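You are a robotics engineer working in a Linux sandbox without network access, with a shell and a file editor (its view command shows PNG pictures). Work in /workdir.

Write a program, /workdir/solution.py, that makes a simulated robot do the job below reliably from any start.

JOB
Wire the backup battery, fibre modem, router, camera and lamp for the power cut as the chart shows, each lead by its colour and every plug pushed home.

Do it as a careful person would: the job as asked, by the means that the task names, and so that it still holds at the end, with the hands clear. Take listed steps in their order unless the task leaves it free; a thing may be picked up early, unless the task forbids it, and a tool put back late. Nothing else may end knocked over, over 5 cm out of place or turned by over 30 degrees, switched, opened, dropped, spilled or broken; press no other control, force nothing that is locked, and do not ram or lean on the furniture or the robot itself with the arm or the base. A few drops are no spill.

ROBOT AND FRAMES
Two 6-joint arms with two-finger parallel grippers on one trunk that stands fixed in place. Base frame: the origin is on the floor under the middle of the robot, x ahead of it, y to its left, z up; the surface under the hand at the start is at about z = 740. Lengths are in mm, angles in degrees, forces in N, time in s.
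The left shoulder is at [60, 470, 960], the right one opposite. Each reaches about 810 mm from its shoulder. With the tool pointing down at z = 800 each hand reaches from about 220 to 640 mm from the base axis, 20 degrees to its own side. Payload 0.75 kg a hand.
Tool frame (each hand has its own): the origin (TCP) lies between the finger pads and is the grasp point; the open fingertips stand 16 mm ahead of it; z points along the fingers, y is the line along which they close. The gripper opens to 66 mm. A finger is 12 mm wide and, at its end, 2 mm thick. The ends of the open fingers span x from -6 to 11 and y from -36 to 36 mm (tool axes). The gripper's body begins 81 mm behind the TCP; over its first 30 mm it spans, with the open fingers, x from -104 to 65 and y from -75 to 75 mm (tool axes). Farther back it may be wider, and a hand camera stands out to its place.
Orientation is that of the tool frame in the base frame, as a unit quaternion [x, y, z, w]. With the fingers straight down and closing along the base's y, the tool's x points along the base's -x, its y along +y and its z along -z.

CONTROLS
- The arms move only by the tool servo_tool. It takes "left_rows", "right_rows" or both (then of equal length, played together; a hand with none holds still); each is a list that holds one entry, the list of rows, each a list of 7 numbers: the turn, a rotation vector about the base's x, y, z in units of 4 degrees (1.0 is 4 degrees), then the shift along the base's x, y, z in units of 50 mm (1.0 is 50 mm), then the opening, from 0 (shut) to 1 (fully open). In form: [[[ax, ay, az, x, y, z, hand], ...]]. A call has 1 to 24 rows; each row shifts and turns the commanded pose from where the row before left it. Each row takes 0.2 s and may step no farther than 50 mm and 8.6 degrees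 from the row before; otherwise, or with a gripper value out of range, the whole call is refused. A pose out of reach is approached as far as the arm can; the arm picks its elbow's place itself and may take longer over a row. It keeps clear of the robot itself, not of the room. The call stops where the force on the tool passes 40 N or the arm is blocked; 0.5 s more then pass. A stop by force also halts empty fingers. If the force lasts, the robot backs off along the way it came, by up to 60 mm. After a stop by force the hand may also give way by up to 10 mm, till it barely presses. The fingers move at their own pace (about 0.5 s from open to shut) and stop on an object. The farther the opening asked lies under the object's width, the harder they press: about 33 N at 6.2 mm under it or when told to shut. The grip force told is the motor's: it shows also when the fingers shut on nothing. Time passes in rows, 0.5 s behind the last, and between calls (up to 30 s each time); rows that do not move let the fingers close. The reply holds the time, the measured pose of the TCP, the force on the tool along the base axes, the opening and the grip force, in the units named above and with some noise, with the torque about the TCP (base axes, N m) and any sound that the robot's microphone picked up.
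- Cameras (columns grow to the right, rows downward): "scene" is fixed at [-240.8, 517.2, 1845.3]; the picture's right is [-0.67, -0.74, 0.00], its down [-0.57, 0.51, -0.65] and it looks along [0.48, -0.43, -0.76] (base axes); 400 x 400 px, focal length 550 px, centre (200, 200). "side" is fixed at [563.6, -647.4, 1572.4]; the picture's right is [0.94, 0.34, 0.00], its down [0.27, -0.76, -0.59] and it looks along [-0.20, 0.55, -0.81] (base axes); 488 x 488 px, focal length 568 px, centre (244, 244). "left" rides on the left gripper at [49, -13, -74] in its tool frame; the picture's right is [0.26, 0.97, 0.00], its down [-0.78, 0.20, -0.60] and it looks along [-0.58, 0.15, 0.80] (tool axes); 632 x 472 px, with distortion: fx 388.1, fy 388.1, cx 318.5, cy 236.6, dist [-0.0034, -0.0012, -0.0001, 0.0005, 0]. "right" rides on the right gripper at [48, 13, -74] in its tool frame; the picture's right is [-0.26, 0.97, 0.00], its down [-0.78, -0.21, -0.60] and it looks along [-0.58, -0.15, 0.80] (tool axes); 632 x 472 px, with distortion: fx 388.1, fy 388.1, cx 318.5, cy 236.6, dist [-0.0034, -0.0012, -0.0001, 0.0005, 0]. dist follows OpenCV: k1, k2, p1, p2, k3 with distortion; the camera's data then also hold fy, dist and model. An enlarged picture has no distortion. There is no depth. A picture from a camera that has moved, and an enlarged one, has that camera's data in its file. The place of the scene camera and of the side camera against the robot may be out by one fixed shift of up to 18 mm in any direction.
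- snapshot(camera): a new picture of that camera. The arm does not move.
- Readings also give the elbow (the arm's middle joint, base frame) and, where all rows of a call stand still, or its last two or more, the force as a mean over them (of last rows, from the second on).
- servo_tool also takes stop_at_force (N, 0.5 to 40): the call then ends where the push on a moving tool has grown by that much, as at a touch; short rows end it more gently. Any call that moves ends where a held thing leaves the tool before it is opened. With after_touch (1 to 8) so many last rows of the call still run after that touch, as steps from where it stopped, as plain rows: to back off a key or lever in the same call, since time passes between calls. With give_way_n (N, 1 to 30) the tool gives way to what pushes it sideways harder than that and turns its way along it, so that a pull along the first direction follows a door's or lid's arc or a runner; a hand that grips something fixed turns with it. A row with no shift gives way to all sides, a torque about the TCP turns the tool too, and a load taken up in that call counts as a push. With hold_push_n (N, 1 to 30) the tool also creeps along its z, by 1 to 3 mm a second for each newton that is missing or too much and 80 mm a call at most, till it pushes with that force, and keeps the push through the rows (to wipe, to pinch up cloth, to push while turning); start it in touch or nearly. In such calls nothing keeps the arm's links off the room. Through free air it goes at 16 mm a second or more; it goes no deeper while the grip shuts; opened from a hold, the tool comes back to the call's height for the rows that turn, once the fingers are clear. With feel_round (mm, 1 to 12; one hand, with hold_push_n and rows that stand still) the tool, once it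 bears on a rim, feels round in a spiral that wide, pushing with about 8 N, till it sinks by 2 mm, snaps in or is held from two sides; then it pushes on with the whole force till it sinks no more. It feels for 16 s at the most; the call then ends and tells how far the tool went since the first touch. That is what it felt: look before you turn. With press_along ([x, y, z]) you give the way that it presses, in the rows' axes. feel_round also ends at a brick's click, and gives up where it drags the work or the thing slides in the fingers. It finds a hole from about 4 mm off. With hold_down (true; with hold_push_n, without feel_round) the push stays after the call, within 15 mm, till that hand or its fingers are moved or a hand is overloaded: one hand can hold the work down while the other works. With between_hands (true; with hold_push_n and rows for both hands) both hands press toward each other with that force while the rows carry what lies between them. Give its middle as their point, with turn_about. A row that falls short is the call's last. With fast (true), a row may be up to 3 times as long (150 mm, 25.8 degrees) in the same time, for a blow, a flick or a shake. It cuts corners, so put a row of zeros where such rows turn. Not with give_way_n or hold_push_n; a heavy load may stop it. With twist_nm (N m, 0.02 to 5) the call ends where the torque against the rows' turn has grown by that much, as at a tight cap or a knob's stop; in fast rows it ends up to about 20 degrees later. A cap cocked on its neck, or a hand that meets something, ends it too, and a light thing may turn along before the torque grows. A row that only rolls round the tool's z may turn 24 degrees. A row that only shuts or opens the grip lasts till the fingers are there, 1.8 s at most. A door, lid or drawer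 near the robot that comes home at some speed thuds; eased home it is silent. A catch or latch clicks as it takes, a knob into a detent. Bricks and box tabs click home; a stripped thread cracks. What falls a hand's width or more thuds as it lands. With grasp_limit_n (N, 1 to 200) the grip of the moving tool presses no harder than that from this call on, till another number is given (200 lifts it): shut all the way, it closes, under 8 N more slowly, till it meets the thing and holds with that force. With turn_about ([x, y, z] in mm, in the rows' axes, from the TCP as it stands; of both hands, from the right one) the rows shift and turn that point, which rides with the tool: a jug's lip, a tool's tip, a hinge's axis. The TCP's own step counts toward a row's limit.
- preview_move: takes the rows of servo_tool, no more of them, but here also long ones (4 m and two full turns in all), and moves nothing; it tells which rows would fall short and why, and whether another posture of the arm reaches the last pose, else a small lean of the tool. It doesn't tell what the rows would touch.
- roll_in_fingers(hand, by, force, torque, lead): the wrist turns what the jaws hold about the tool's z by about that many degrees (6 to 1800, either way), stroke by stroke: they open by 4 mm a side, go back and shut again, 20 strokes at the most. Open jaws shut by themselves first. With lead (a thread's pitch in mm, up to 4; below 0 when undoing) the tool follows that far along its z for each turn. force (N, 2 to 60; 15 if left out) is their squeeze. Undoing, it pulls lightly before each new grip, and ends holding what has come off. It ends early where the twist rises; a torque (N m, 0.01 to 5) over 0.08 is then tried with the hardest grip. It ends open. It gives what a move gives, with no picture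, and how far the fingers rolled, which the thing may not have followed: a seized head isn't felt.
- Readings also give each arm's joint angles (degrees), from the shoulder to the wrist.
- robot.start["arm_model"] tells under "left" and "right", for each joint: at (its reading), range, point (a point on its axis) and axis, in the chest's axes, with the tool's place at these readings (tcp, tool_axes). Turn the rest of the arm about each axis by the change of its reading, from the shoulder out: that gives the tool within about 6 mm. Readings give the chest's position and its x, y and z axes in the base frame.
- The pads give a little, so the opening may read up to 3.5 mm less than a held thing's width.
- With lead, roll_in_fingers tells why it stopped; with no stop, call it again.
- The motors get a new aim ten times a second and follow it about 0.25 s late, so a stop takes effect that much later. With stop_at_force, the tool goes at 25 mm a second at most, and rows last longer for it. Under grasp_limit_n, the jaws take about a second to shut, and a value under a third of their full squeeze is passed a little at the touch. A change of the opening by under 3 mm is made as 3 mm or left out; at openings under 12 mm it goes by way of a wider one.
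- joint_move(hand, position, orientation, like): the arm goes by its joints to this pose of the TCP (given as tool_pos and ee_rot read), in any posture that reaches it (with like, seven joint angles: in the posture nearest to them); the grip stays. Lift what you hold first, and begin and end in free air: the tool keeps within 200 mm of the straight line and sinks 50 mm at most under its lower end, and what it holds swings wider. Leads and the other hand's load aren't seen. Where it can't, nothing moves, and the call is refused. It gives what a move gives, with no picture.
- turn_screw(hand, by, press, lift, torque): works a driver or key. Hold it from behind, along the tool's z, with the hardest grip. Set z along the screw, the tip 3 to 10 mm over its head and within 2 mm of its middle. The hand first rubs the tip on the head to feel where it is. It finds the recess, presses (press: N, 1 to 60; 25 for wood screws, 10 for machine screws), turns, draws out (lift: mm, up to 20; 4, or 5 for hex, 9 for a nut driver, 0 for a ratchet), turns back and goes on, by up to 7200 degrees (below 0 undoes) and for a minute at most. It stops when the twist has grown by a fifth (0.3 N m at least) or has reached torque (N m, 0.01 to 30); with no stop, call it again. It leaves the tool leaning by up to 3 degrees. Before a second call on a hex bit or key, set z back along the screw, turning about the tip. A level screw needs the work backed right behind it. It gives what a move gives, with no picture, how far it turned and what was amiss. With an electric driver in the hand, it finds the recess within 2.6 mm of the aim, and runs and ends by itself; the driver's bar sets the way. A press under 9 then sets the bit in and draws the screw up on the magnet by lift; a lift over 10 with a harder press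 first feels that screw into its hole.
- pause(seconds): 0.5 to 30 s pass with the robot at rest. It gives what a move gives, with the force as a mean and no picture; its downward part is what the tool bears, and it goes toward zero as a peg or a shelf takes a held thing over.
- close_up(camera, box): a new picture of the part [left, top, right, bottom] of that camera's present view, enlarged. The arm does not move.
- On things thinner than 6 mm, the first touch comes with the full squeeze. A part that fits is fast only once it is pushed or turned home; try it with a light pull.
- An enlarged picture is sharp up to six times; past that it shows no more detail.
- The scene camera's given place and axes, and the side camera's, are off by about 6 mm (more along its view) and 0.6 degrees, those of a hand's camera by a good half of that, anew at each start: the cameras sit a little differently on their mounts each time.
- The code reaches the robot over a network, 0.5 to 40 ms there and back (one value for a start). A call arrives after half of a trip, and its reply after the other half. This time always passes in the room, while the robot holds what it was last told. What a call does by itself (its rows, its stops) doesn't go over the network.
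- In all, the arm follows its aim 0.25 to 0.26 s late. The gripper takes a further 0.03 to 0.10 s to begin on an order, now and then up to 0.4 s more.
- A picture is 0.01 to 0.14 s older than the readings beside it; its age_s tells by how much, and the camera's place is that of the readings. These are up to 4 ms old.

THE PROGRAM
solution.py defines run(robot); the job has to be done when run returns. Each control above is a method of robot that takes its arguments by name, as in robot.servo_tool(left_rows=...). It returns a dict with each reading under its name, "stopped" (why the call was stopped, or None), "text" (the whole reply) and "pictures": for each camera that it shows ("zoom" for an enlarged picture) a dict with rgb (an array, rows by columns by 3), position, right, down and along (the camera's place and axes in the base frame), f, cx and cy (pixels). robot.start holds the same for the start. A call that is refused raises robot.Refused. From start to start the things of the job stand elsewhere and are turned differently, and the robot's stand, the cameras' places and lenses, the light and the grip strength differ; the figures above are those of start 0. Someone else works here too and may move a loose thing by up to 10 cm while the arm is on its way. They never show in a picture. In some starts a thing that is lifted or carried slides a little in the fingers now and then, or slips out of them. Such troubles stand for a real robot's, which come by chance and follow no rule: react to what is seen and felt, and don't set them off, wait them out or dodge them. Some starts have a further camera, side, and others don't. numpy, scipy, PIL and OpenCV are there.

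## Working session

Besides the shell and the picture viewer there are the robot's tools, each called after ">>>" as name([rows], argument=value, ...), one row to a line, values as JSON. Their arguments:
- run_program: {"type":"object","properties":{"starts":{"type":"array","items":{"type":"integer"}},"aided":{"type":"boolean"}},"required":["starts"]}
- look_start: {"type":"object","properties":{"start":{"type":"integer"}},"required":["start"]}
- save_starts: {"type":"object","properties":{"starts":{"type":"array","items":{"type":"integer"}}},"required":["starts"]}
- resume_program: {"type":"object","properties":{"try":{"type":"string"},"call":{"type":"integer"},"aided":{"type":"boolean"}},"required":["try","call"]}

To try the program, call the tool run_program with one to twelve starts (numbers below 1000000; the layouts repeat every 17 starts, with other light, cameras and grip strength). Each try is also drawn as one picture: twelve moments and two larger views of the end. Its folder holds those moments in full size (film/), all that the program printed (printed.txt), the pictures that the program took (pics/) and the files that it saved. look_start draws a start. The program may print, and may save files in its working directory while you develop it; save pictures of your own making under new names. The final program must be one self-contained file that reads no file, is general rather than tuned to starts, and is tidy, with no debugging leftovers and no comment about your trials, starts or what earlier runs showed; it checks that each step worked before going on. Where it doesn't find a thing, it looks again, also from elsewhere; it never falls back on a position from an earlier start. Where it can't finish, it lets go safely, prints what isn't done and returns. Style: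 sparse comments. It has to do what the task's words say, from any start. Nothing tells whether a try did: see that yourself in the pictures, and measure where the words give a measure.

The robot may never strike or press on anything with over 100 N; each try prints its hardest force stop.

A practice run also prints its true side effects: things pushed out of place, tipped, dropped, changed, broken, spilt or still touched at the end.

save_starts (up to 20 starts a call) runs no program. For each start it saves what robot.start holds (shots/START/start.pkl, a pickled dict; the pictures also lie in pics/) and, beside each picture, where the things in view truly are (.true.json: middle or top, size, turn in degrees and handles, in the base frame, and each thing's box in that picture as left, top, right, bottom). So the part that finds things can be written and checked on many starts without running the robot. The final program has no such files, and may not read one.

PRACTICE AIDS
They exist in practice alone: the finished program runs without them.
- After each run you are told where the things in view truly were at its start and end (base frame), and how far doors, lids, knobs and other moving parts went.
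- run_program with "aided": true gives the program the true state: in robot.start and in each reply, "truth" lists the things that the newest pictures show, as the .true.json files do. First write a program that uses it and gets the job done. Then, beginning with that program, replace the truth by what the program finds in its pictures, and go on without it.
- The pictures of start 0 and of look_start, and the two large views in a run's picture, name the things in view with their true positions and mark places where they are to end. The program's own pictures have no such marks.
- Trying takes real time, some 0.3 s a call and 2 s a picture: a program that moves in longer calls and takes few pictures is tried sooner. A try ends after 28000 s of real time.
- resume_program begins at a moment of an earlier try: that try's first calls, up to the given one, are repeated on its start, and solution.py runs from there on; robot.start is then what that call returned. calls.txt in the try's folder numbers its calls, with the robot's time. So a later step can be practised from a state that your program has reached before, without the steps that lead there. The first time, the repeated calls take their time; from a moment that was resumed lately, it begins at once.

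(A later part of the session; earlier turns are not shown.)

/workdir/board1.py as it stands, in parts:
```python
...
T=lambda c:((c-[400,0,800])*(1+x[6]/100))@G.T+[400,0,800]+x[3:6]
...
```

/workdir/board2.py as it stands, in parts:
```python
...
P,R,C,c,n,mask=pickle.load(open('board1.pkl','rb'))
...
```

```bash
cd /workdir && for f in exp/e5.py exp/e6.py exp/e7.py m.py; do echo "#### $f"; cat $f; done
```

```text
#### exp/e5.py
def run(robot):
    L, Rr = Arm(robot, 'left', CAL['left']), Arm(robot, 'right', CAL['right'])
    try:
        a = L; pit = 25
        S = np.array([488.7, 297.6, 780.1])
        p, R = Rr.look_pose(S - [15, 0, 0], 400, 75, 25, (318, 200)); print(p)
        Rr.move([330, -330, 980], ori(0, 0))
        yaw = 97; d = np.array([np.cos(np.radians(yaw)), np.sin(np.radians(yaw)), 0])
        front = np.array([397, 228, 746.]) + d * (23.5 - 14)
        R0 = ori(yaw, pit); g = front - d * 15 + [0, 0, -6 + 17.2 + 1] + R0[:, 1] * 1.7
        a.move(g + [0, 0, 60], R0, g=30 / 66); a.snap()
        a.move(g + [0, 0, 12], R0); print(a.settle(g + [0, 0, 12], R0, .7)); a.snap()
        print(a.settle(g, R0, .7, verbose=True)); a.snap(); print(a.F)
        a.grip(0); print(a.width, a.last['left_grasp_force'], a.err(g, R0)); a.snap()
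        pt, Rt = a.pose(); tip = Rt.T @ (front + d * 14 - pt); tip[1] = -1.7; ax = Rt.T @ d; print('tip', tip, ax)
        a.move(g + [0, 0, 40], R0); a.snap()
        R1 = ori(.24, pit); h = S - R1 @ tip
        a.move(h - [30, 0, -5], R1); print(a.settle(h - [30, 0, 0], R1, .7)); a.snap()
        Rr.move(p, R); Rr.snap(); Rr.zoom(S - [25, 0, 0], 45)
        a.move(h - [6, 0, 0], R1); print(a.settle(h - [6, 0, 0], R1, .7)); a.snap(); Rr.zoom(S - [25, 0, 0], 45)
        a.zoom(S - [15, 0, 0], 20)
        for k in range(14):
            pc, Rc, _ = a.fk(a.qc); a.send([a.ik(pc + [1.5 * i, 0, 0], Rc, a.qc) for i in (1, 2, 2)])
            print(k, a.err(h, R1), a.F, a.M, a.width)
            if k % 2: Rr.zoom(S - [25, 0, 0], 45)
        a.snap()
    finally:
        save()
#### exp/e6.py
def run(robot):
    L, Rr = Arm(robot, 'left', CAL['left']), Arm(robot, 'right', CAL['right'])
    resume([L, Rr], '006_start0', robot.start['clock'])
    try:
        a = L; pit = 25; a.g = 0
        S = np.array([488.7, 297.6, 780.1]); tip = np.array([-20.27, -1.7, 22.54])
        R1 = ori(.24, pit); h = S - R1 @ tip
        print(a.err(h, R1), np.degrees(a.qc - a.q), a.F)
        mid = a.qc - a.q - lead(a, a.q, np.array([6., 0, 0]), S); print(np.degrees(mid))
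        for f in [8, 10, 12, 14, 16, 18, 20, 22, 24, 26, 28, 30, 32, 34, 36, 38]:
            x = a.err(h, R1)[0] + 1.5
            q = a.ik(h + [x, 0, 0], R1, a.q + a.off) - a.off
            qc = q + mid + lead(a, q, np.array([f, 0., 0]), S)
            r = a.send([(a.qc + qc) / 2, qc, qc, qc])
            print(f, a.err(h, R1), a.F, a.M, a.width)
            if r['stopped']: break
            if f % 4 == 0: Rr.zoom(S - [10, 0, 0], 20)
        a.snap(); Rr.zoom(S - [10, 0, 0], 20)
    finally:
        save()
#### exp/e7.py
def run(robot):
    L, Rr = Arm(robot, 'left', CAL['left']), Arm(robot, 'right', CAL['right'])
    try:
        L.move([400, 260, 960], ori(0, 0))
        p, R = Rr.look_pose([400, 260, 1050], 560, 90, 55, (318, 200)); print(p)
        Rr.move([330, -250, 1020], ori(45, 25)); Rr.move(p, R)
        for yaw, w in ((0, 66), (0, 25), (-90, 25), (-90, 66), (90, 25), (45, 25), (-45, 25), (-135, 25), (125, 25)):
            L.move([400, 260, 960], ori(yaw, 0), g=w / 66); L.grip(w)
            Rr.zoom([400, 260, 1060], 200, tag=(L.pose(), w))
        Rr.move([330, -330, 1000], ori(0, 0))
        L.move([330, 200, 900], ori(90, 0))
        for yaw, pit in ((90, 0), (90, 25), (0, 25), (0, 0), (-90, 25)):
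          for z in (757, 800):
            for x in range(300, 150, -10):
                p0, R0, _ = L.fk(L.qc); d = np.array([x, 100, z]) - p0; w = np.degrees(rotv(ori(yaw, pit) @ R0.T))
                r = robot.preview_move(left_rows=[[[*map(float, w / 4), *map(float, d / 50), .4]]])
                if x == 300: print(r['text'], list(r))
                if 'short' in r['text']: print(yaw, pit, z, x, r['text']); break
    finally:
        save()
#### m.py
import sys,cv2,numpy as np
# montage: m.py out cols scale files...   (hand pictures are turned upright)
out,cols,sc=sys.argv[1],int(sys.argv[2]),float(sys.argv[3])
ims=[]
for f in sys.argv[4:]:
    im=cv2.imread(f)
    if im.shape[:2]==(472,632): im=im[::-1,::-1]
    im=cv2.resize(im,None,fx=sc,fy=sc,interpolation=cv2.INTER_CUBIC if sc>1 else cv2.INTER_AREA)
    cv2.putText(im,f.split('/')[-1][:-4],(5,16),0,.55,(0,255,255),1); ims.append(im)
H=max(i.shape[0] for i in ims);W=max(i.shape[1] for i in ims)
ims=[cv2.copyMakeBorder(i,0,H-i.shape[0],0,W-i.shape[1],0) for i in ims]
while len(ims)%cols: ims.append(np.zeros_like(ims[0]))
cv2.imwrite(out,np.vstack([np.hstack(ims[i:i+cols]) for i in range(0,len(ims),cols)]))
```

```bash
cd /workdir && ls shots/0 shots/0/pics && cat shots/1/pics/000_left.true.json | head -c 3000; echo; cat shots/1/pics/000_left.json; ls runs/004_start0 runs/004_start0/pics | head -80
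```

```text
shots/0:
pics
start.pkl

shots/0/pics:
000_left.json
000_left.png
000_left.true.json
000_right.json
000_right.png
000_right.true.json
000_scene.json
000_scene.png
000_scene.true.json
000_side.json
000_side.png
000_side.true.json
{"time_s": 0.0, "things": [{"name": "yellow lead", "centre": [426.0, 21.0, 743.0], "corners": [[401.0, 182.0, 746.0], [401.0, 182.0, 746.0], [450.0, -141.0, 746.0], [450.0, -141.0, 746.0]], "top_z": 746.0, "box": [-3, 22, 323, 66]}, {"name": "yellow plug", "centre": [397.0, 203.0, 746.0], "size": [14.0, 12.0, 47.0], "yaw": 9.0, "tilt": 90, "foot_top_z": [740.0, 752.0], "box": [323, 53, 384, 78]}, {"name": "yellow plug", "centre": [454.0, -162.0, 746.0], "size": [14.0, 12.0, 47.0], "yaw": -171.0, "tilt": 90, "foot_top_z": [740.0, 752.0]}, {"name": "white lead", "centre": [375.0, -182.0, 743.0], "corners": [[378.0, 0.0, 745.0], [378.0, 0.0, 745.0], [370.0, -365.0, 744.0], [370.0, -365.0, 744.0]], "top_z": 745.0}, {"name": "white plug", "centre": [379.0, 20.0, 745.0], "size": [17.0, 10.0, 43.0], "yaw": -1.0, "tilt": 90, "foot_top_z": [740.0, 750.0]}, {"name": "white plug", "centre": [370.0, -382.0, 744.0], "size": [13.0, 9.0, 38.0], "yaw": 179.0, "tilt": 90, "foot_top_z": [740.0, 749.0]}, {"name": "black lead", "centre": [333.0, -37.0, 743.0], "corners": [[310.0, 145.0, 746.0], [310.0, 145.0, 746.0], [353.0, -220.0, 746.0], [353.0, -220.0, 746.0]], "top_z": 746.0}, {"name": "black plug", "centre": [308.0, 165.0, 746.0], "size": [12.0, 12.0, 44.0], "yaw": 7.0, "tilt": 90, "foot_top_z": [740.0, 752.0]}, {"name": "black plug", "centre": [355.0, -239.0, 746.0], "size": [12.0, 12.0, 44.0], "yaw": -173.0, "tilt": 90, "foot_top_z": [740.0, 752.0]}, {"name": "green lead", "centre": [325.0, -175.0, 743.0], "corners": [[338.0, 31.0, 746.0], [320.0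, -382.0, 744.0], [320.0, -382.0, 744.0], [338.0, 31.0, 746.0]], "top_z": 747.0}, {"name": "green plug", "centre": [341.0, 50.0, 745.0], "size": [17.0, 10.0, 43.0], "yaw": -8.0, "tilt": 88, "foot_top_z": [740.0, 751.0]}, {"name": "green plug", "centre": [319.0, -399.0, 744.0], "size": [13.0, 9.0, 38.0], "yaw": 179.0, "tilt": 90, "foot_top_z": [740.0, 749.0]}, {"name": "red lead", "centre": [381.0, 77.0, 743.0], "corners": [[351.0, 304.0, 746.0], [351.0, 304.0, 746.0], [409.0, -151.0, 746.0], [409.0, -151.0, 746.0]], "top_z": 746.0, "box": [131, -4, 496, 41]}, {"name": "red plug", "centre": [349.0, 323.0, 746.0], "size": [12.0, 12.0, 44.0], "yaw": 7.0, "tilt": 90, "foot_top_z": [740.0, 752.0], "box": [493, 31, 551, 52]}, {"name": "red plug", "centre": [411.0, -170.0, 746.0], "size": [12.0, 12.0, 44.0], "yaw": -173.0, "tilt": 90, "foot_top_z": [740.0, 752.0]}, {"name": "blue lead", "centre": [288.0, 14.0, 743.0], "corners": [[281.0, 262.0, 746.0], [281.0, 262.0, 746.0], [293.0, -234.0, 746.0], [293.0, -234.0, 746.0]], "top_z": 746.0}]}
{"position": [331.4, 165.5, 1073.9], "right": [-0.2541, 0.967, 0.0191], "down": [0.7863, 0.1951, 0.5861], "along": [0.5631, 0.1639, -0.81], "f": 388.1, "cx": 318.5, "cy": 236.6, "fy": 388.1, "dist": [-0.0034, -0.0012, -0.0001, 0.0005, 0], "model": "radial", "age_s": 0.022}runs/004_start0:
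calls.txt
film
film.png
log.pkl
pics
printed.txt
solution.py

runs/004_start0/pics:
000_left.json
000_left.png
000_right.json
000_right.png
000_scene.json
000_scene.png
000_side.json
000_side.png
009_left.json
009_left.png
010_zoom.json
010_zoom.png
019_left.json
019_left.png
020_zoom.json
020_zoom.png
028_left.json
028_left.png
029_zoom.json
029_zoom.png
038_left.json
038_left.png
039_zoom.json
039_zoom.png
047_left.json
047_left.png
048_zoom.json
048_zoom.png
057_left.json
057_left.png
058_zoom.json
058_zoom.png
066_left.json
066_left.png
067_zoom.json
067_zoom.png
072_left.json
072_left.png
073_zoom.json
073_zoom.png
081_left.json
081_left.png
082_zoom.json
082_zoom.png
091_left.json
091_left.png
092_zoom.json
092_zoom.png
100_left.json
100_left.png
101_zoom.json
101_zoom.png
109_left.json
109_left.png
110_zoom.json
110_zoom.png
119_left.json
119_left.png
120_zoom.json
120_zoom.png
128_left.json
128_left.png
129_zoom.json
129_zoom.png
133_left.json
133_left.png
135_left.json
135_left.png
137_left.json
137_left.png
```

View /workdir/v/hand0.png

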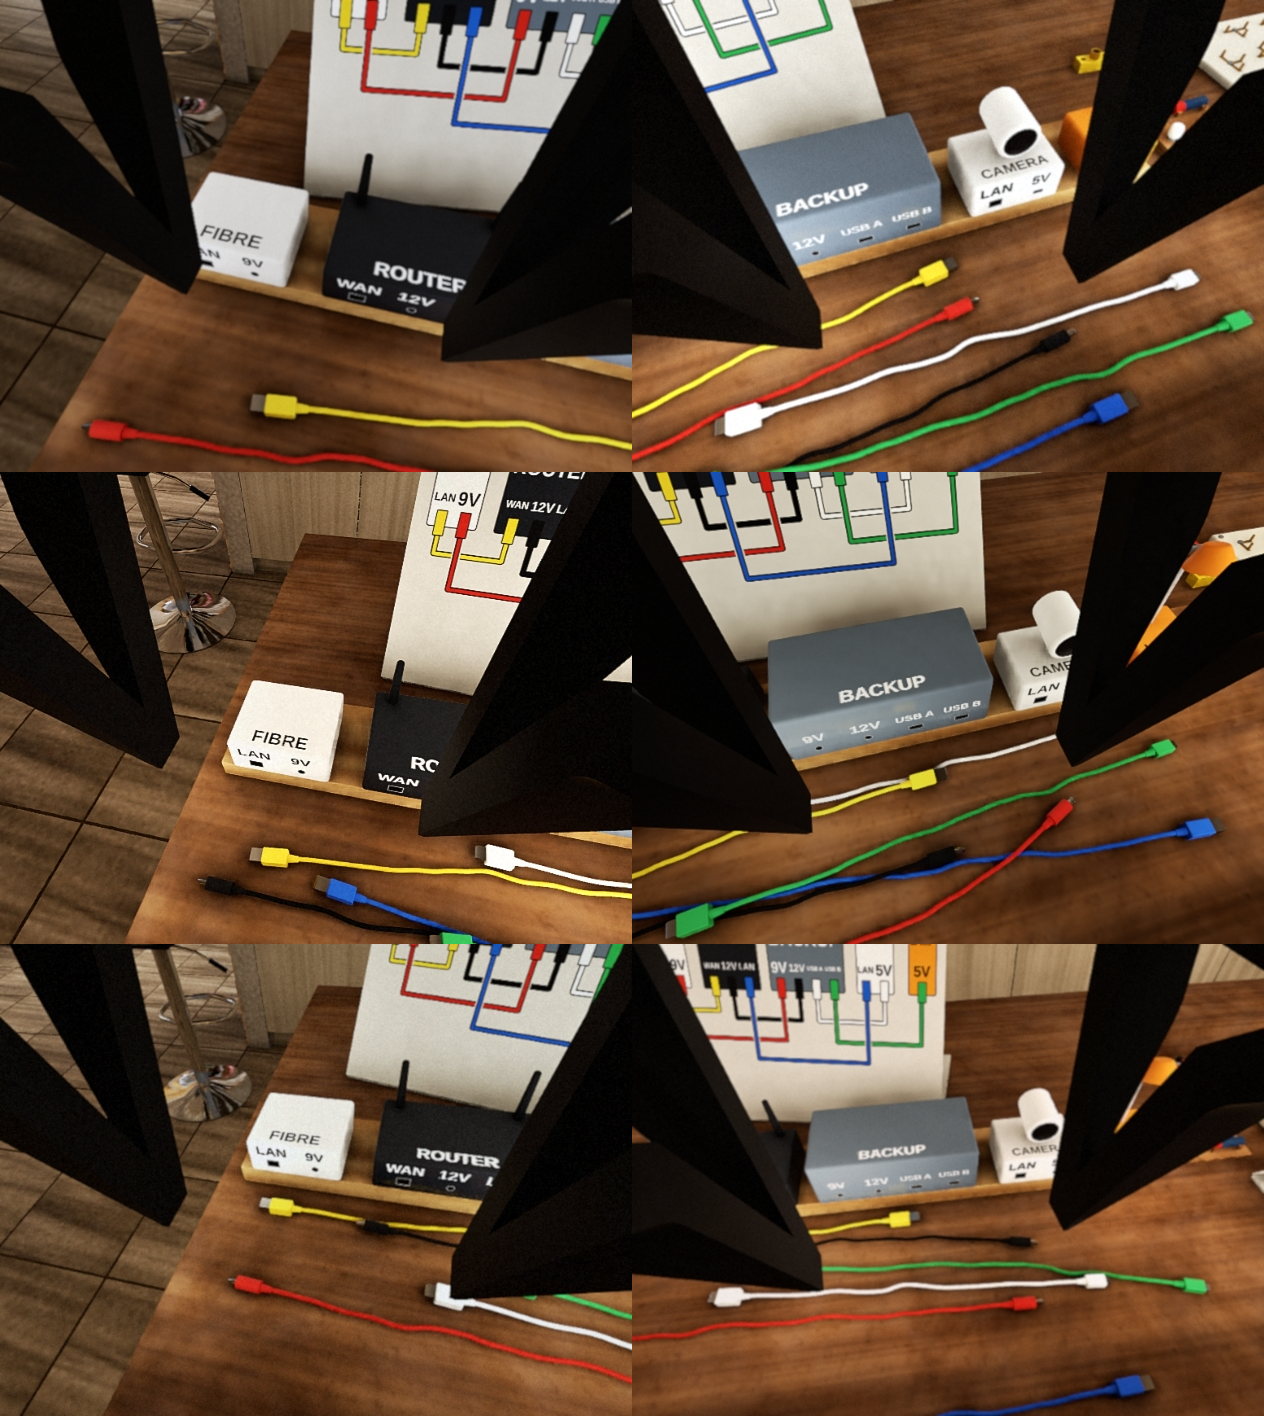

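View /workdir/v/mosaic.png

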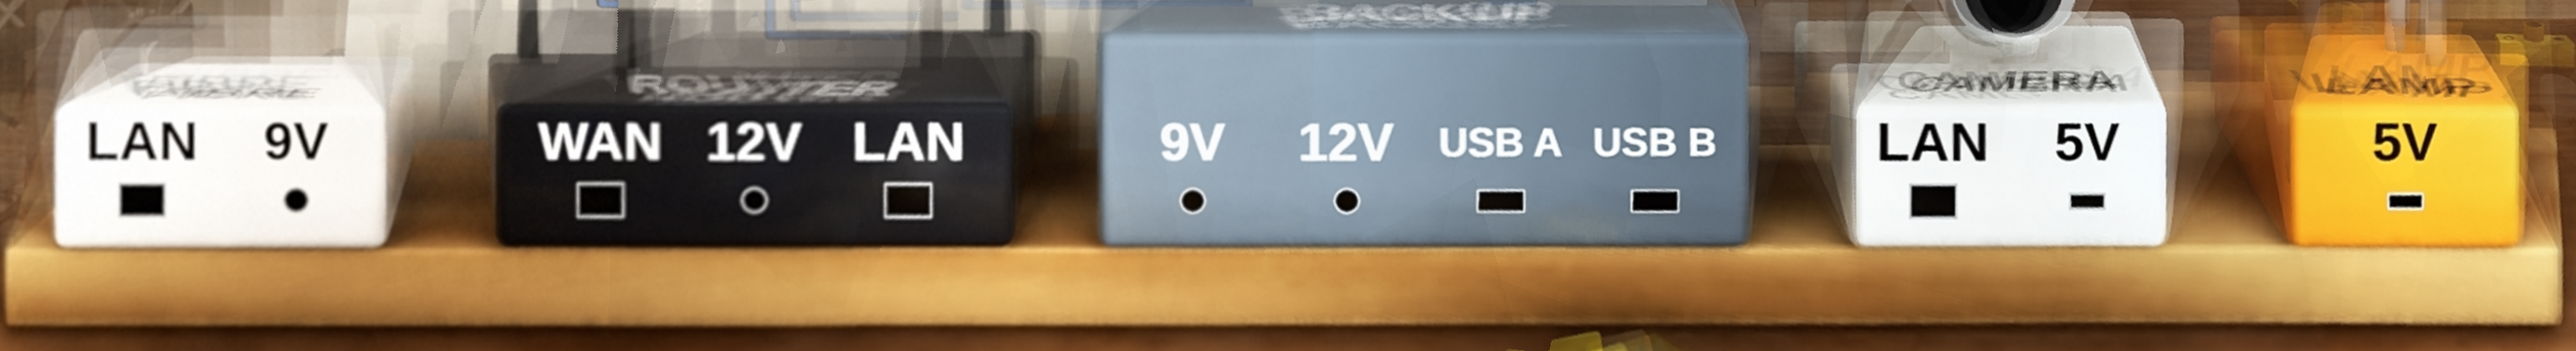

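View /workdir/v/scene0.png

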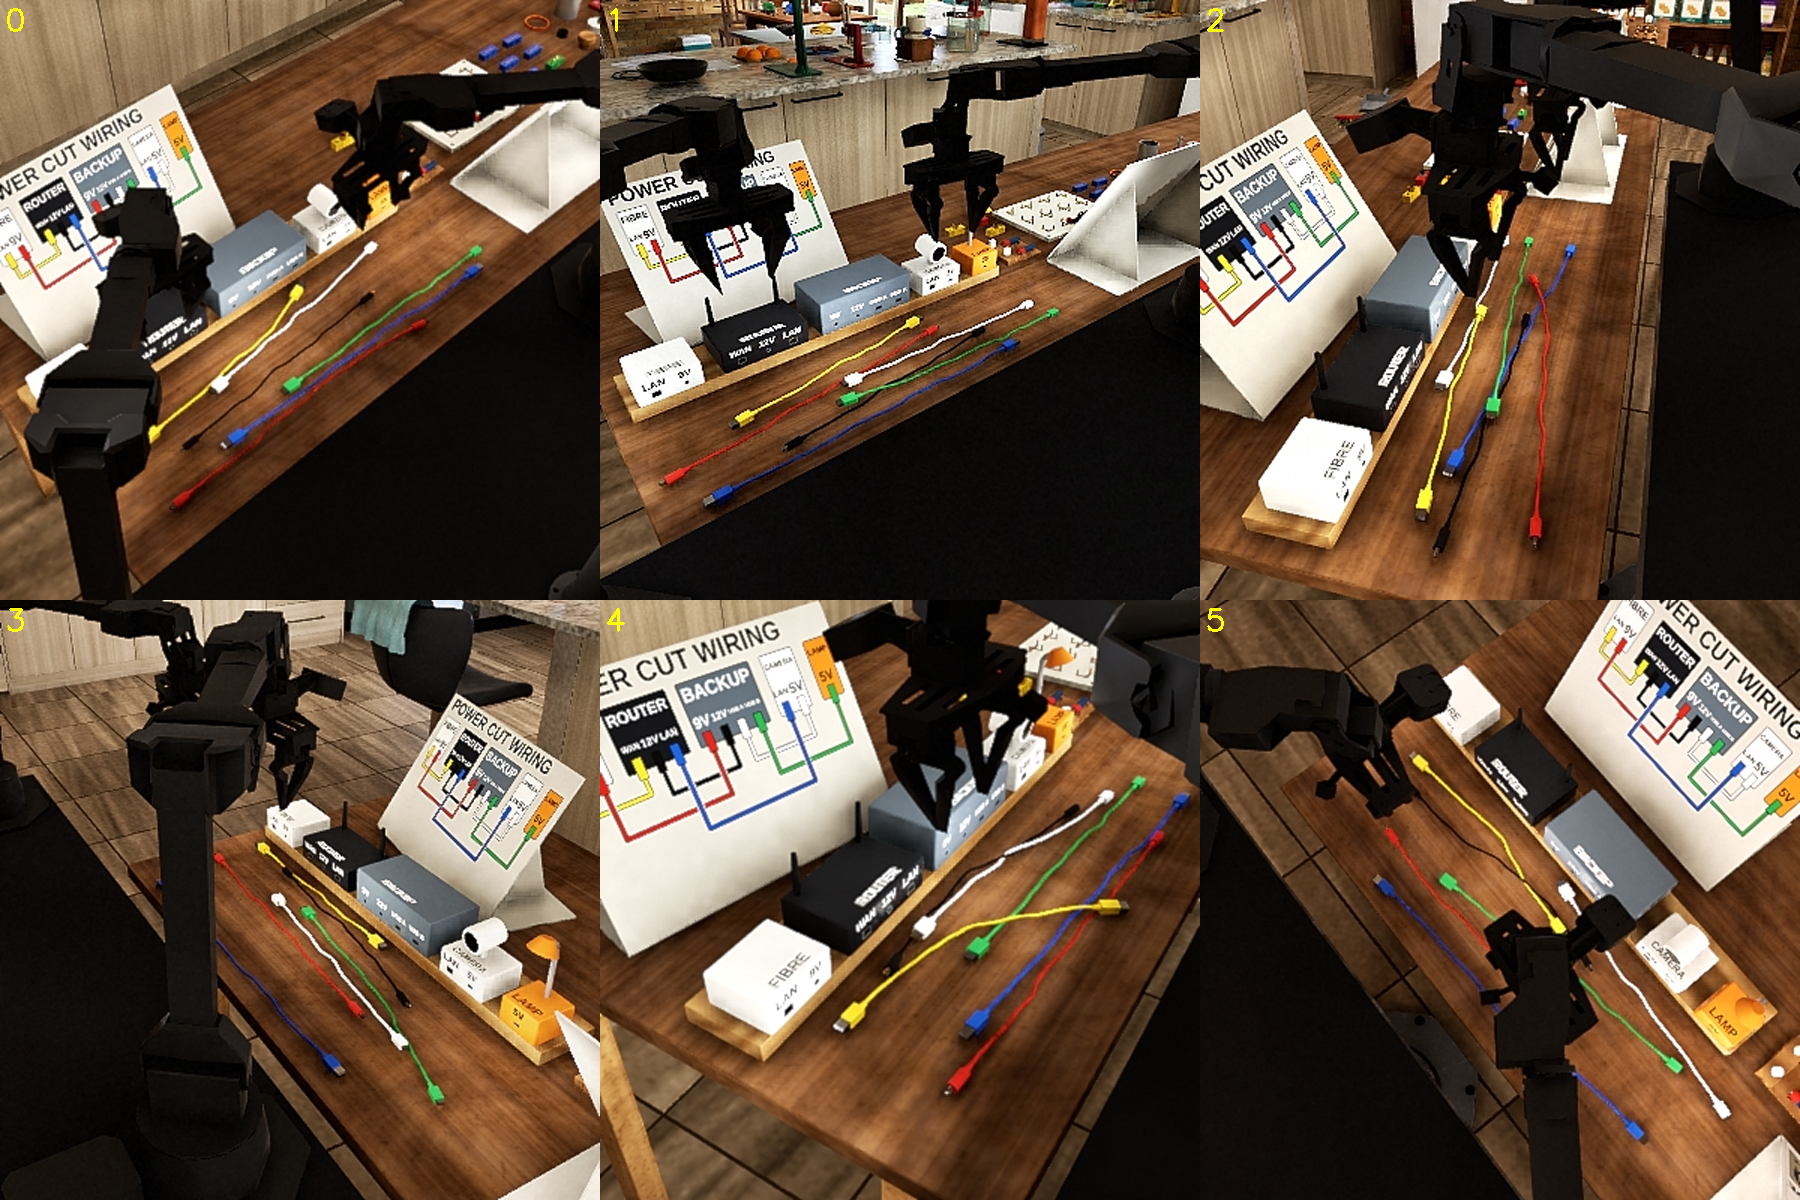

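```bash
cd /workdir && rm -f ba0.pkl ba1.pkl && cat > /tmp/c.py <<'E'
import pickle,numpy as np
from scipy.spatial.transform import Rotation as Rot
np.set_printoptions(precision=3,suppress=True,linewidth=170)
for s in range(17):
    st=pickle.load(open(f'shots/{s}/start.pkl','rb'))
    for h in('left','right'):
        p=st['pictures'][h]; R=Rot.from_quat(st[h+'_ee_rot']).as_matrix()
        print(s,h,p['rgb'].shape,p['f'],p.get('fy'),p['cx'],p['cy'],p.get('dist'),p.get('model'),R.T@(np.array(p['position'])-st[h+'_tool_pos']),R.T@p['along'],st[h+'_tool_pos'])
print(list(st))
L=pickle.load(open('runs/004_start0/log.pkl','rb'))
P=[r for k,h,r in L if k in('pic','zoom')]
for p in P[:4]: print({k:v for k,v in p.items() if k in('position','right','along','f','cx','cy','fy','dist','age_s')})
E
python3 /tmp/c.py; cat board1.py board2.py; ls runs/006_start0/pics runs/007_start0/pics | grep png | tr '\n' ' '
```

```text
0 left (472, 632, 3) 388.1 388.1 318.5 236.6 [-0.003 -0.001 -0.     0.001  0.   ] radial [ 47.944 -13.639 -74.739] [-0.577  0.152  0.802] [378.7, 175.3, 999.1]
0 right (472, 632, 3) 388.1 388.1 318.5 236.6 [-0.003 -0.001 -0.     0.001  0.   ] radial [ 48.535  12.856 -73.808] [-0.577 -0.154  0.802] [315.7, -158.5, 1032.0]
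1 left (472, 632, 3) 388.1 388.1 318.5 236.6 [-0.003 -0.001 -0.     0.001  0.   ] radial [ 47.544 -12.691 -74.56 ] [-0.575  0.153  0.803] [377.8, 179.2, 998.8]
1 right (472, 632, 3) 388.1 388.1 318.5 236.6 [-0.003 -0.001 -0.     0.001  0.   ] radial [ 48.709  12.706 -73.831] [-0.576 -0.154  0.803] [325.9, -135.0, 999.5]
2 left (472, 632, 3) 388.1 388.1 318.5 236.6 [-0.003 -0.001 -0.     0.001  0.   ] radial [ 47.118 -13.445 -74.401] [-0.577  0.154  0.802] [359.6, 213.7, 1043.8]
2 right (472, 632, 3) 388.1 388.1 318.5 236.6 [-0.003 -0.001 -0.     0.001  0.   ] radial [ 48.631  12.654 -73.762] [-0.579 -0.152  0.801] [339.6, -93.3, 1024.8]
3 left (472, 632, 3) 388.1 388.1 318.5 236.6 [-0.003 -0.001 -0.     0.001  0.   ] radial [ 47.239 -12.3   -74.043] [-0.576  0.155  0.803] [323.9, 142.2, 1022.3]
3 right (472, 632, 3) 388.1 388.1 318.5 236.6 [-0.003 -0.001 -0.     0.001  0.   ] radial [ 48.416  12.831 -73.647] [-0.578 -0.151  0.802] [309.0, -172.4, 1077.9]
4 left (472, 632, 3) 388.1 388.1 318.5 236.6 [-0.003 -0.001 -0.     0.001  0.   ] radial [ 49.597 -12.048 -74.494] [-0.577  0.153  0.802] [363.4, 205.2, 1024.0]
4 right (472, 632, 3) 388.1 388.1 318.5 236.6 [-0.003 -0.001 -0.     0.001  0.   ] radial [ 48.311  13.309 -73.952] [-0.577 -0.151  0.803] [319.3, -151.5, 1059.7]
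5 left (472, 632, 3) 388.1 388.1 318.5 236.6 [-0.003 -0.001 -0.     0.001  0.   ] radial [ 49.772 -13.448 -74.708] [-0.577  0.151  0.803] [347.5, 232.6, 1057.7]
5 right (472, 632, 3) 388.1 388.1 318.5 236.6 [-0.003 -0.001 -0.     0.001  0.   ] radial [ 48.828  13.153 -73.868] [-0.577 -0.155  0.802] [342.0, -82.8, 998.2]
6 left (472, 632, 3) 388.1 388.1 318.5 236.6 [-0.003 -0.001 -0.     0.001  0.   ] radial [ 49.693 -12.308 -74.366] [-0.576  0.154  0.803] [282.2, 64.0, 1048.1]
6 right (472, 632, 3) 388.1 388.1 318.5 236.6 [-0.003 -0.001 -0.     0.001  0.   ] radial [ 48.637  13.451 -74.216] [-0.576 -0.151  0.803] [319.1, -151.7, 1022.1]
7 left (472, 632, 3) 388.1 388.1 318.5 236.6 [-0.003 -0.001 -0.     0.001  0.   ] radial [ 48.888 -14.147 -74.527] [-0.577  0.153  0.802] [365.5, 202.5, 1030.3]
7 right (472, 632, 3) 388.1 388.1 318.5 236.6 [-0.003 -0.001 -0.     0.001  0.   ] radial [ 48.665  12.651 -74.254] [-0.576 -0.152  0.803] [278.6, -75.4, 1059.2]
8 left (472, 632, 3) 388.1 388.1 318.5 236.6 [-0.003 -0.001 -0.     0.001  0.   ] radial [ 49.688 -13.752 -74.469] [-0.577  0.153  0.803] [260.3, 128.5, 1096.4]
8 right (472, 632, 3) 388.1 388.1 318.5 236.6 [-0.003 -0.001 -0.     0.001  0.   ] radial [ 48.884  12.708 -73.834] [-0.577 -0.153  0.802] [325.1, -136.8, 1028.9]
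9 left (472, 632, 3) 388.1 388.1 318.5 236.6 [-0.003 -0.001 -0.     0.001  0.   ] radial [ 48.324 -11.45  -74.638] [-0.576  0.153  0.803] [313.6, 165.5, 1063.5]
9 right (472, 632, 3) 388.1 388.1 318.5 236.6 [-0.003 -0.001 -0.     0.001  0.   ] radial [ 48.509  12.954 -73.965] [-0.577 -0.151  0.803] [338.7, -95.0, 998.5]
10 left (472, 632, 3) 388.1 388.1 318.5 236.6 [-0.003 -0.001 -0.     0.001  0.   ] radial [ 49.647 -12.548 -74.746] [-0.575  0.154  0.804] [338.1, 102.8, 1026.2]
10 right (472, 632, 3) 388.1 388.1 318.5 236.6 [-0.003 -0.001 -0.     0.001  0.   ] radial [ 48.687  13.101 -74.087] [-0.575 -0.152  0.804] [345.5, -234.9, 1061.8]
11 left (472, 632, 3) 388.1 388.1 318.5 236.6 [-0.003 -0.001 -0.     0.001  0.   ] radial [ 49.761 -13.254 -74.416] [-0.577  0.153  0.802] [351.2, 27.2, 996.5]
11 right (472, 632, 3) 388.1 388.1 318.5 236.6 [-0.003 -0.001 -0.     0.001  0.   ] radial [ 49.03   13.054 -73.658] [-0.579 -0.153  0.801] [338.5, -245.5, 1104.5]
12 left (472, 632, 3) 388.1 388.1 318.5 236.6 [-0.003 -0.001 -0.     0.001  0.   ] radial [ 49.539 -13.801 -74.539] [-0.576  0.153  0.803] [315.6, 160.0, 1035.0]
12 right (472, 632, 3) 388.1 388.1 318.5 236.6 [-0.003 -0.001 -0.     0.001  0.   ] radial [ 48.76   12.853 -74.065] [-0.577 -0.152  0.802] [333.8, -111.9, 1040.7]
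13 left (472, 632, 3) 388.1 388.1 318.5 236.6 [-0.003 -0.001 -0.     0.001  0.   ] radial [ 47.71  -13.688 -74.531] [-0.578  0.152  0.802] [348.7, 52.6, 997.3]
13 right (472, 632, 3) 388.1 388.1 318.5 236.6 [-0.003 -0.001 -0.     0.001  0.   ] radial [ 48.833  12.704 -73.784] [-0.578 -0.155  0.801] [340.0, -243.0, 1054.9]
14 left (472, 632, 3) 388.1 388.1 318.5 236.6 [-0.003 -0.001 -0.     0.001  0.   ] radial [ 47.692 -13.491 -74.663] [-0.577  0.153  0.802] [325.9, 138.6, 1054.1]
14 right (472, 632, 3) 388.1 388.1 318.5 236.6 [-0.003 -0.001 -0.     0.001  0.   ] radial [ 48.606  12.7   -73.687] [-0.576 -0.153  0.803] [377.0, -178.0, 999.1]
15 left (472, 632, 3) 388.1 388.1 318.5 236.6 [-0.003 -0.001 -0.     0.001  0.   ] radial [ 47.195 -12.341 -74.579] [-0.578  0.15   0.802] [329.7, 127.4, 1029.0]
15 right (472, 632, 3) 388.1 388.1 318.5 236.6 [-0.003 -0.001 -0.     0.001  0.   ] radial [ 48.46   12.9   -74.042] [-0.578 -0.156  0.801] [307.8, -174.0, 1057.5]
16 left (472, 632, 3) 388.1 388.1 318.5 236.6 [-0.003 -0.001 -0.     0.001  0.   ] radial [ 50.042 -12.905 -74.419] [-0.578  0.153  0.801] [279.5, 76.9, 1060.2]
16 right (472, 632, 3) 388.1 388.1 318.5 236.6 [-0.003 -0.001 -0.     0.001  0.   ] radial [ 48.733  13.202 -73.892] [-0.578 -0.153  0.802] [348.7, -229.5, 1054.0]
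['stopped', 'text', 'clock', 'left_tool_pos', 'left_ee_rot', 'left_wrist_force', 'left_moment', 'left_gripper_width', 'left_grasp_force', 'left_joint angles', 'left_elbow', 'right_tool_pos', 'right_ee_rot', 'right_wrist_force', 'right_moment', 'right_gripper_width', 'right_grasp_force', 'right_joint angles', 'right_elbow', 'chest position', 'chest axes', 'pictures', 'arm_model']
{'position': array([324.9, 210.5, 896.3]), 'right': array([-0.275,  0.961, -0.013]), 'along': array([ 0.574,  0.153, -0.805]), 'f': 388.1, 'cx': 318.5, 'cy': 236.6, 'fy': 388.1, 'dist': array([-0.003, -0.001, -0.   ,  0.001,  0.   ]), 'age_s': 0.05}
{'position': array([324.9, 210.6, 896.3]), 'right': array([-0.275,  0.961, -0.013]), 'along': array([ 0.574,  0.153, -0.805]), 'f': 1469.8, 'cx': 329.3, 'cy': 481.9, 'age_s': 0.033}
{'position': array([267.8, 210.3, 850.6]), 'right': array([-0.245,  0.961, -0.132]), 'along': array([ 0.861,  0.153, -0.485]), 'f': 388.1, 'cx': 318.5, 'cy': 236.6, 'fy': 388.1, 'dist': array([-0.003, -0.001, -0.   ,  0.001,  0.   ]), 'age_s': 0.037}
{'position': array([267.8, 210.3, 850.6]), 'right': array([-0.245,  0.961, -0.132]), 'along': array([ 0.861,  0.153, -0.485]), 'f': 1470.5, 'cx': 319.6, 'cy': 487.5, 'age_s': 0.054}
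import pickle,numpy as np,cv2
from scipy.spatial.transform import Rotation as Rot
np.set_printoptions(precision=2,suppress=True,linewidth=170)
P,R,C,X,obs,e,mask=pickle.load(open('ba1.pkl','rb'));x=pickle.load(open('gauge.pkl','rb'))
G=Rot.from_rotvec(x[:3]/57.3).as_matrix()
T=lambda c:((c-[400,0,800])*(1+x[6]/100))@G.T+[400,0,800]+x[3:6]
X=T(X);C=T(C);R=G@R
pi=obs[:,1].astype(int);cnt=np.bincount(pi[e<.8],minlength=len(X))
Y=X[(cnt>=4)&(X[:,0]<800)&(X[:,2]>700)]
im=np.full((1000,1800,3),255,np.uint8)
for p in Y:
    cv2.circle(im,(int(900-p[1]*1.6),int(500-(p[0]-400)*1.6)),1,(0,0,int(np.clip((p[2]-740)*3,0,255))),-1)
    cv2.circle(im,(int(900-p[1]*1.6),int(950-(p[2]-740)*1.6)),1,(0,0,0),-1)
cv2.imwrite('v/a.png',im)
best=0
rng=np.random.default_rng(0)
Z=Y[(Y[:,0]<560)&(Y[:,2]>762)&(Y[:,2]<800)]
for _ in range(3000):
    a,b,c=Z[rng.choice(len(Z),3,replace=False)];n=np.cross(b-a,c-a);n/=np.linalg.norm(n);i=np.abs((Z-a)@n)<.7
    if i.sum()>best:best=i.sum();I=i
c=Z[I].mean(0);n=np.linalg.svd(Z[I]-c)[2][2];n*=np.sign(n[0]);print(best,len(Z),c,n*100,np.degrees(np.arctan2(n[1],n[0])))
for y in range(-450,350,50):
    s=(Z[:,1]>y)&(Z[:,1]<y+50)
    if s.any():print(y,s.sum(),np.percentile((Z[s]-c)@n,[25,50,75]))
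pickle.dump((P,R,C,c,n,mask),open('board1.pkl','wb'))
import pickle,numpy as np,cv2
from scipy.spatial.transform import Rotation as Rot
np.set_printoptions(precision=2,suppress=True,linewidth=170)
P,R,C,c,n,mask=pickle.load(open('board1.pkl','rb'))
S=4
ys=np.arange(340,-430,-1/S);zs=np.arange(840,735,-1/S)
Yg,Zg=np.meshgrid(ys,zs);Xg=c[0]-(Yg-c[1])*n[1]/n[0]-.3
W=np.stack([Xg,Yg,Zg],-1).astype(np.float32)
acc=[];
for (h,p),r,cc in zip(P,R,C):
    q=(W-cc.astype(np.float32))@r.astype(np.float32);z=np.maximum(q[...,2],1)
    a,b=q[...,0]/z,q[...,1]/z;r2=np.minimum(a*a+b*b,3);k=1+p['dist'][0]*r2+p['dist'][1]*r2*r2
    u=(a*k*p['f']+p['cx']-.5).astype(np.float32);v=(b*k*p['f']+p['cy']-.5).astype(np.float32)
    im=cv2.remap(p['rgb'],u,v,cv2.INTER_CUBIC);m=cv2.remap(mask[h],u,v,cv2.INTER_NEAREST)>0
    d=np.linalg.norm(W-cc,axis=2);w=m*(100/d*(Xg-cc[0])/d)**6
    acc.append((im,w.astype(np.float32)))
M=sum(i*w[...,None] for i,w in acc)/(sum(w for i,w in acc)[...,None]+1e-12)
M=M.astype(np.uint8)[...,::-1].copy()
cv2.imwrite('v/mosaic.png',M)
for y in range(-420,340,20):
    u=int((340-y)*S);cv2.line(M,(u,410),(u,420),(0,255,0));cv2.putText(M,str(y),(u-12,405),0,.35,(0,255,0))
cv2.imwrite('v/a.png',np.vstack([M[:,:1540],M[:,1540:3080]]))
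000_left.png 000_right.png 000_scene.png 000_side.png 004_left.png 012_left.png 018_left.png 020_left.png 022_left.png 029_left.png 032_right.png 033_zoom.png 041_left.png 042_zoom.png 043_zoom.png 046_zoom.png 050_zoom.png 053_zoom.png 056_zoom.png 060_zoom.png 063_zoom.png 067_zoom.png 068_left.png 048_zoom.png 052_zoom.png 055_zoom.png 059_zoom.png 062_zoom.png 066_zoom.png 069_zoom.png 073_zoom.png 075_left.png 076_zoom.png 
```

View /workdir/runs/006_start0/film.png

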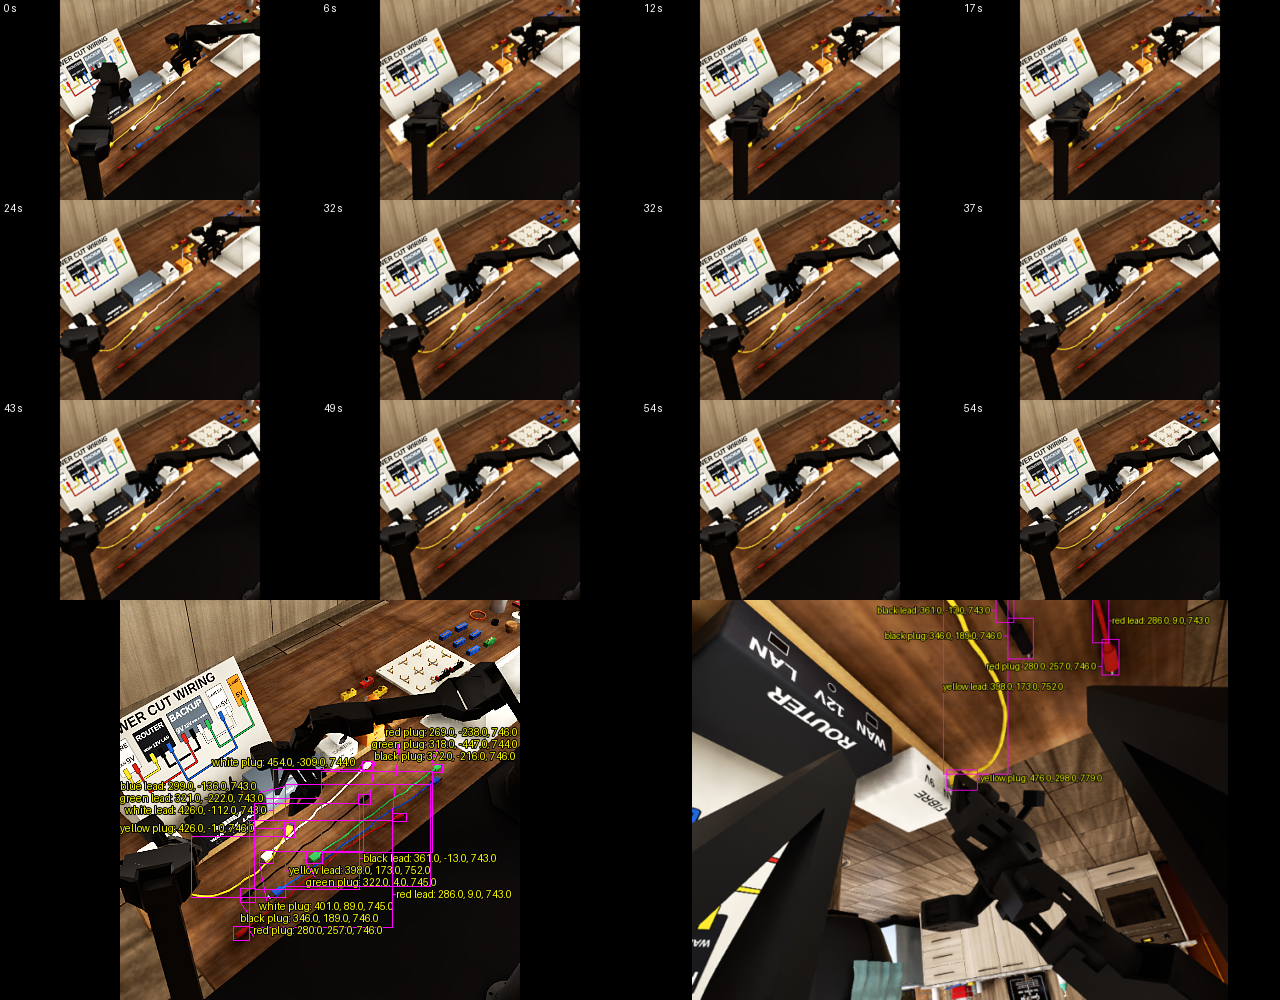

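```bash
cd /workdir && R=runs/006_start0/pics; python3 m.py v/a.png 3 1 $R/004_left.png $R/018_left.png $R/022_left.png $R/029_left.png $R/043_zoom.png $R/042_zoom.png
```

```text
(no output)
```

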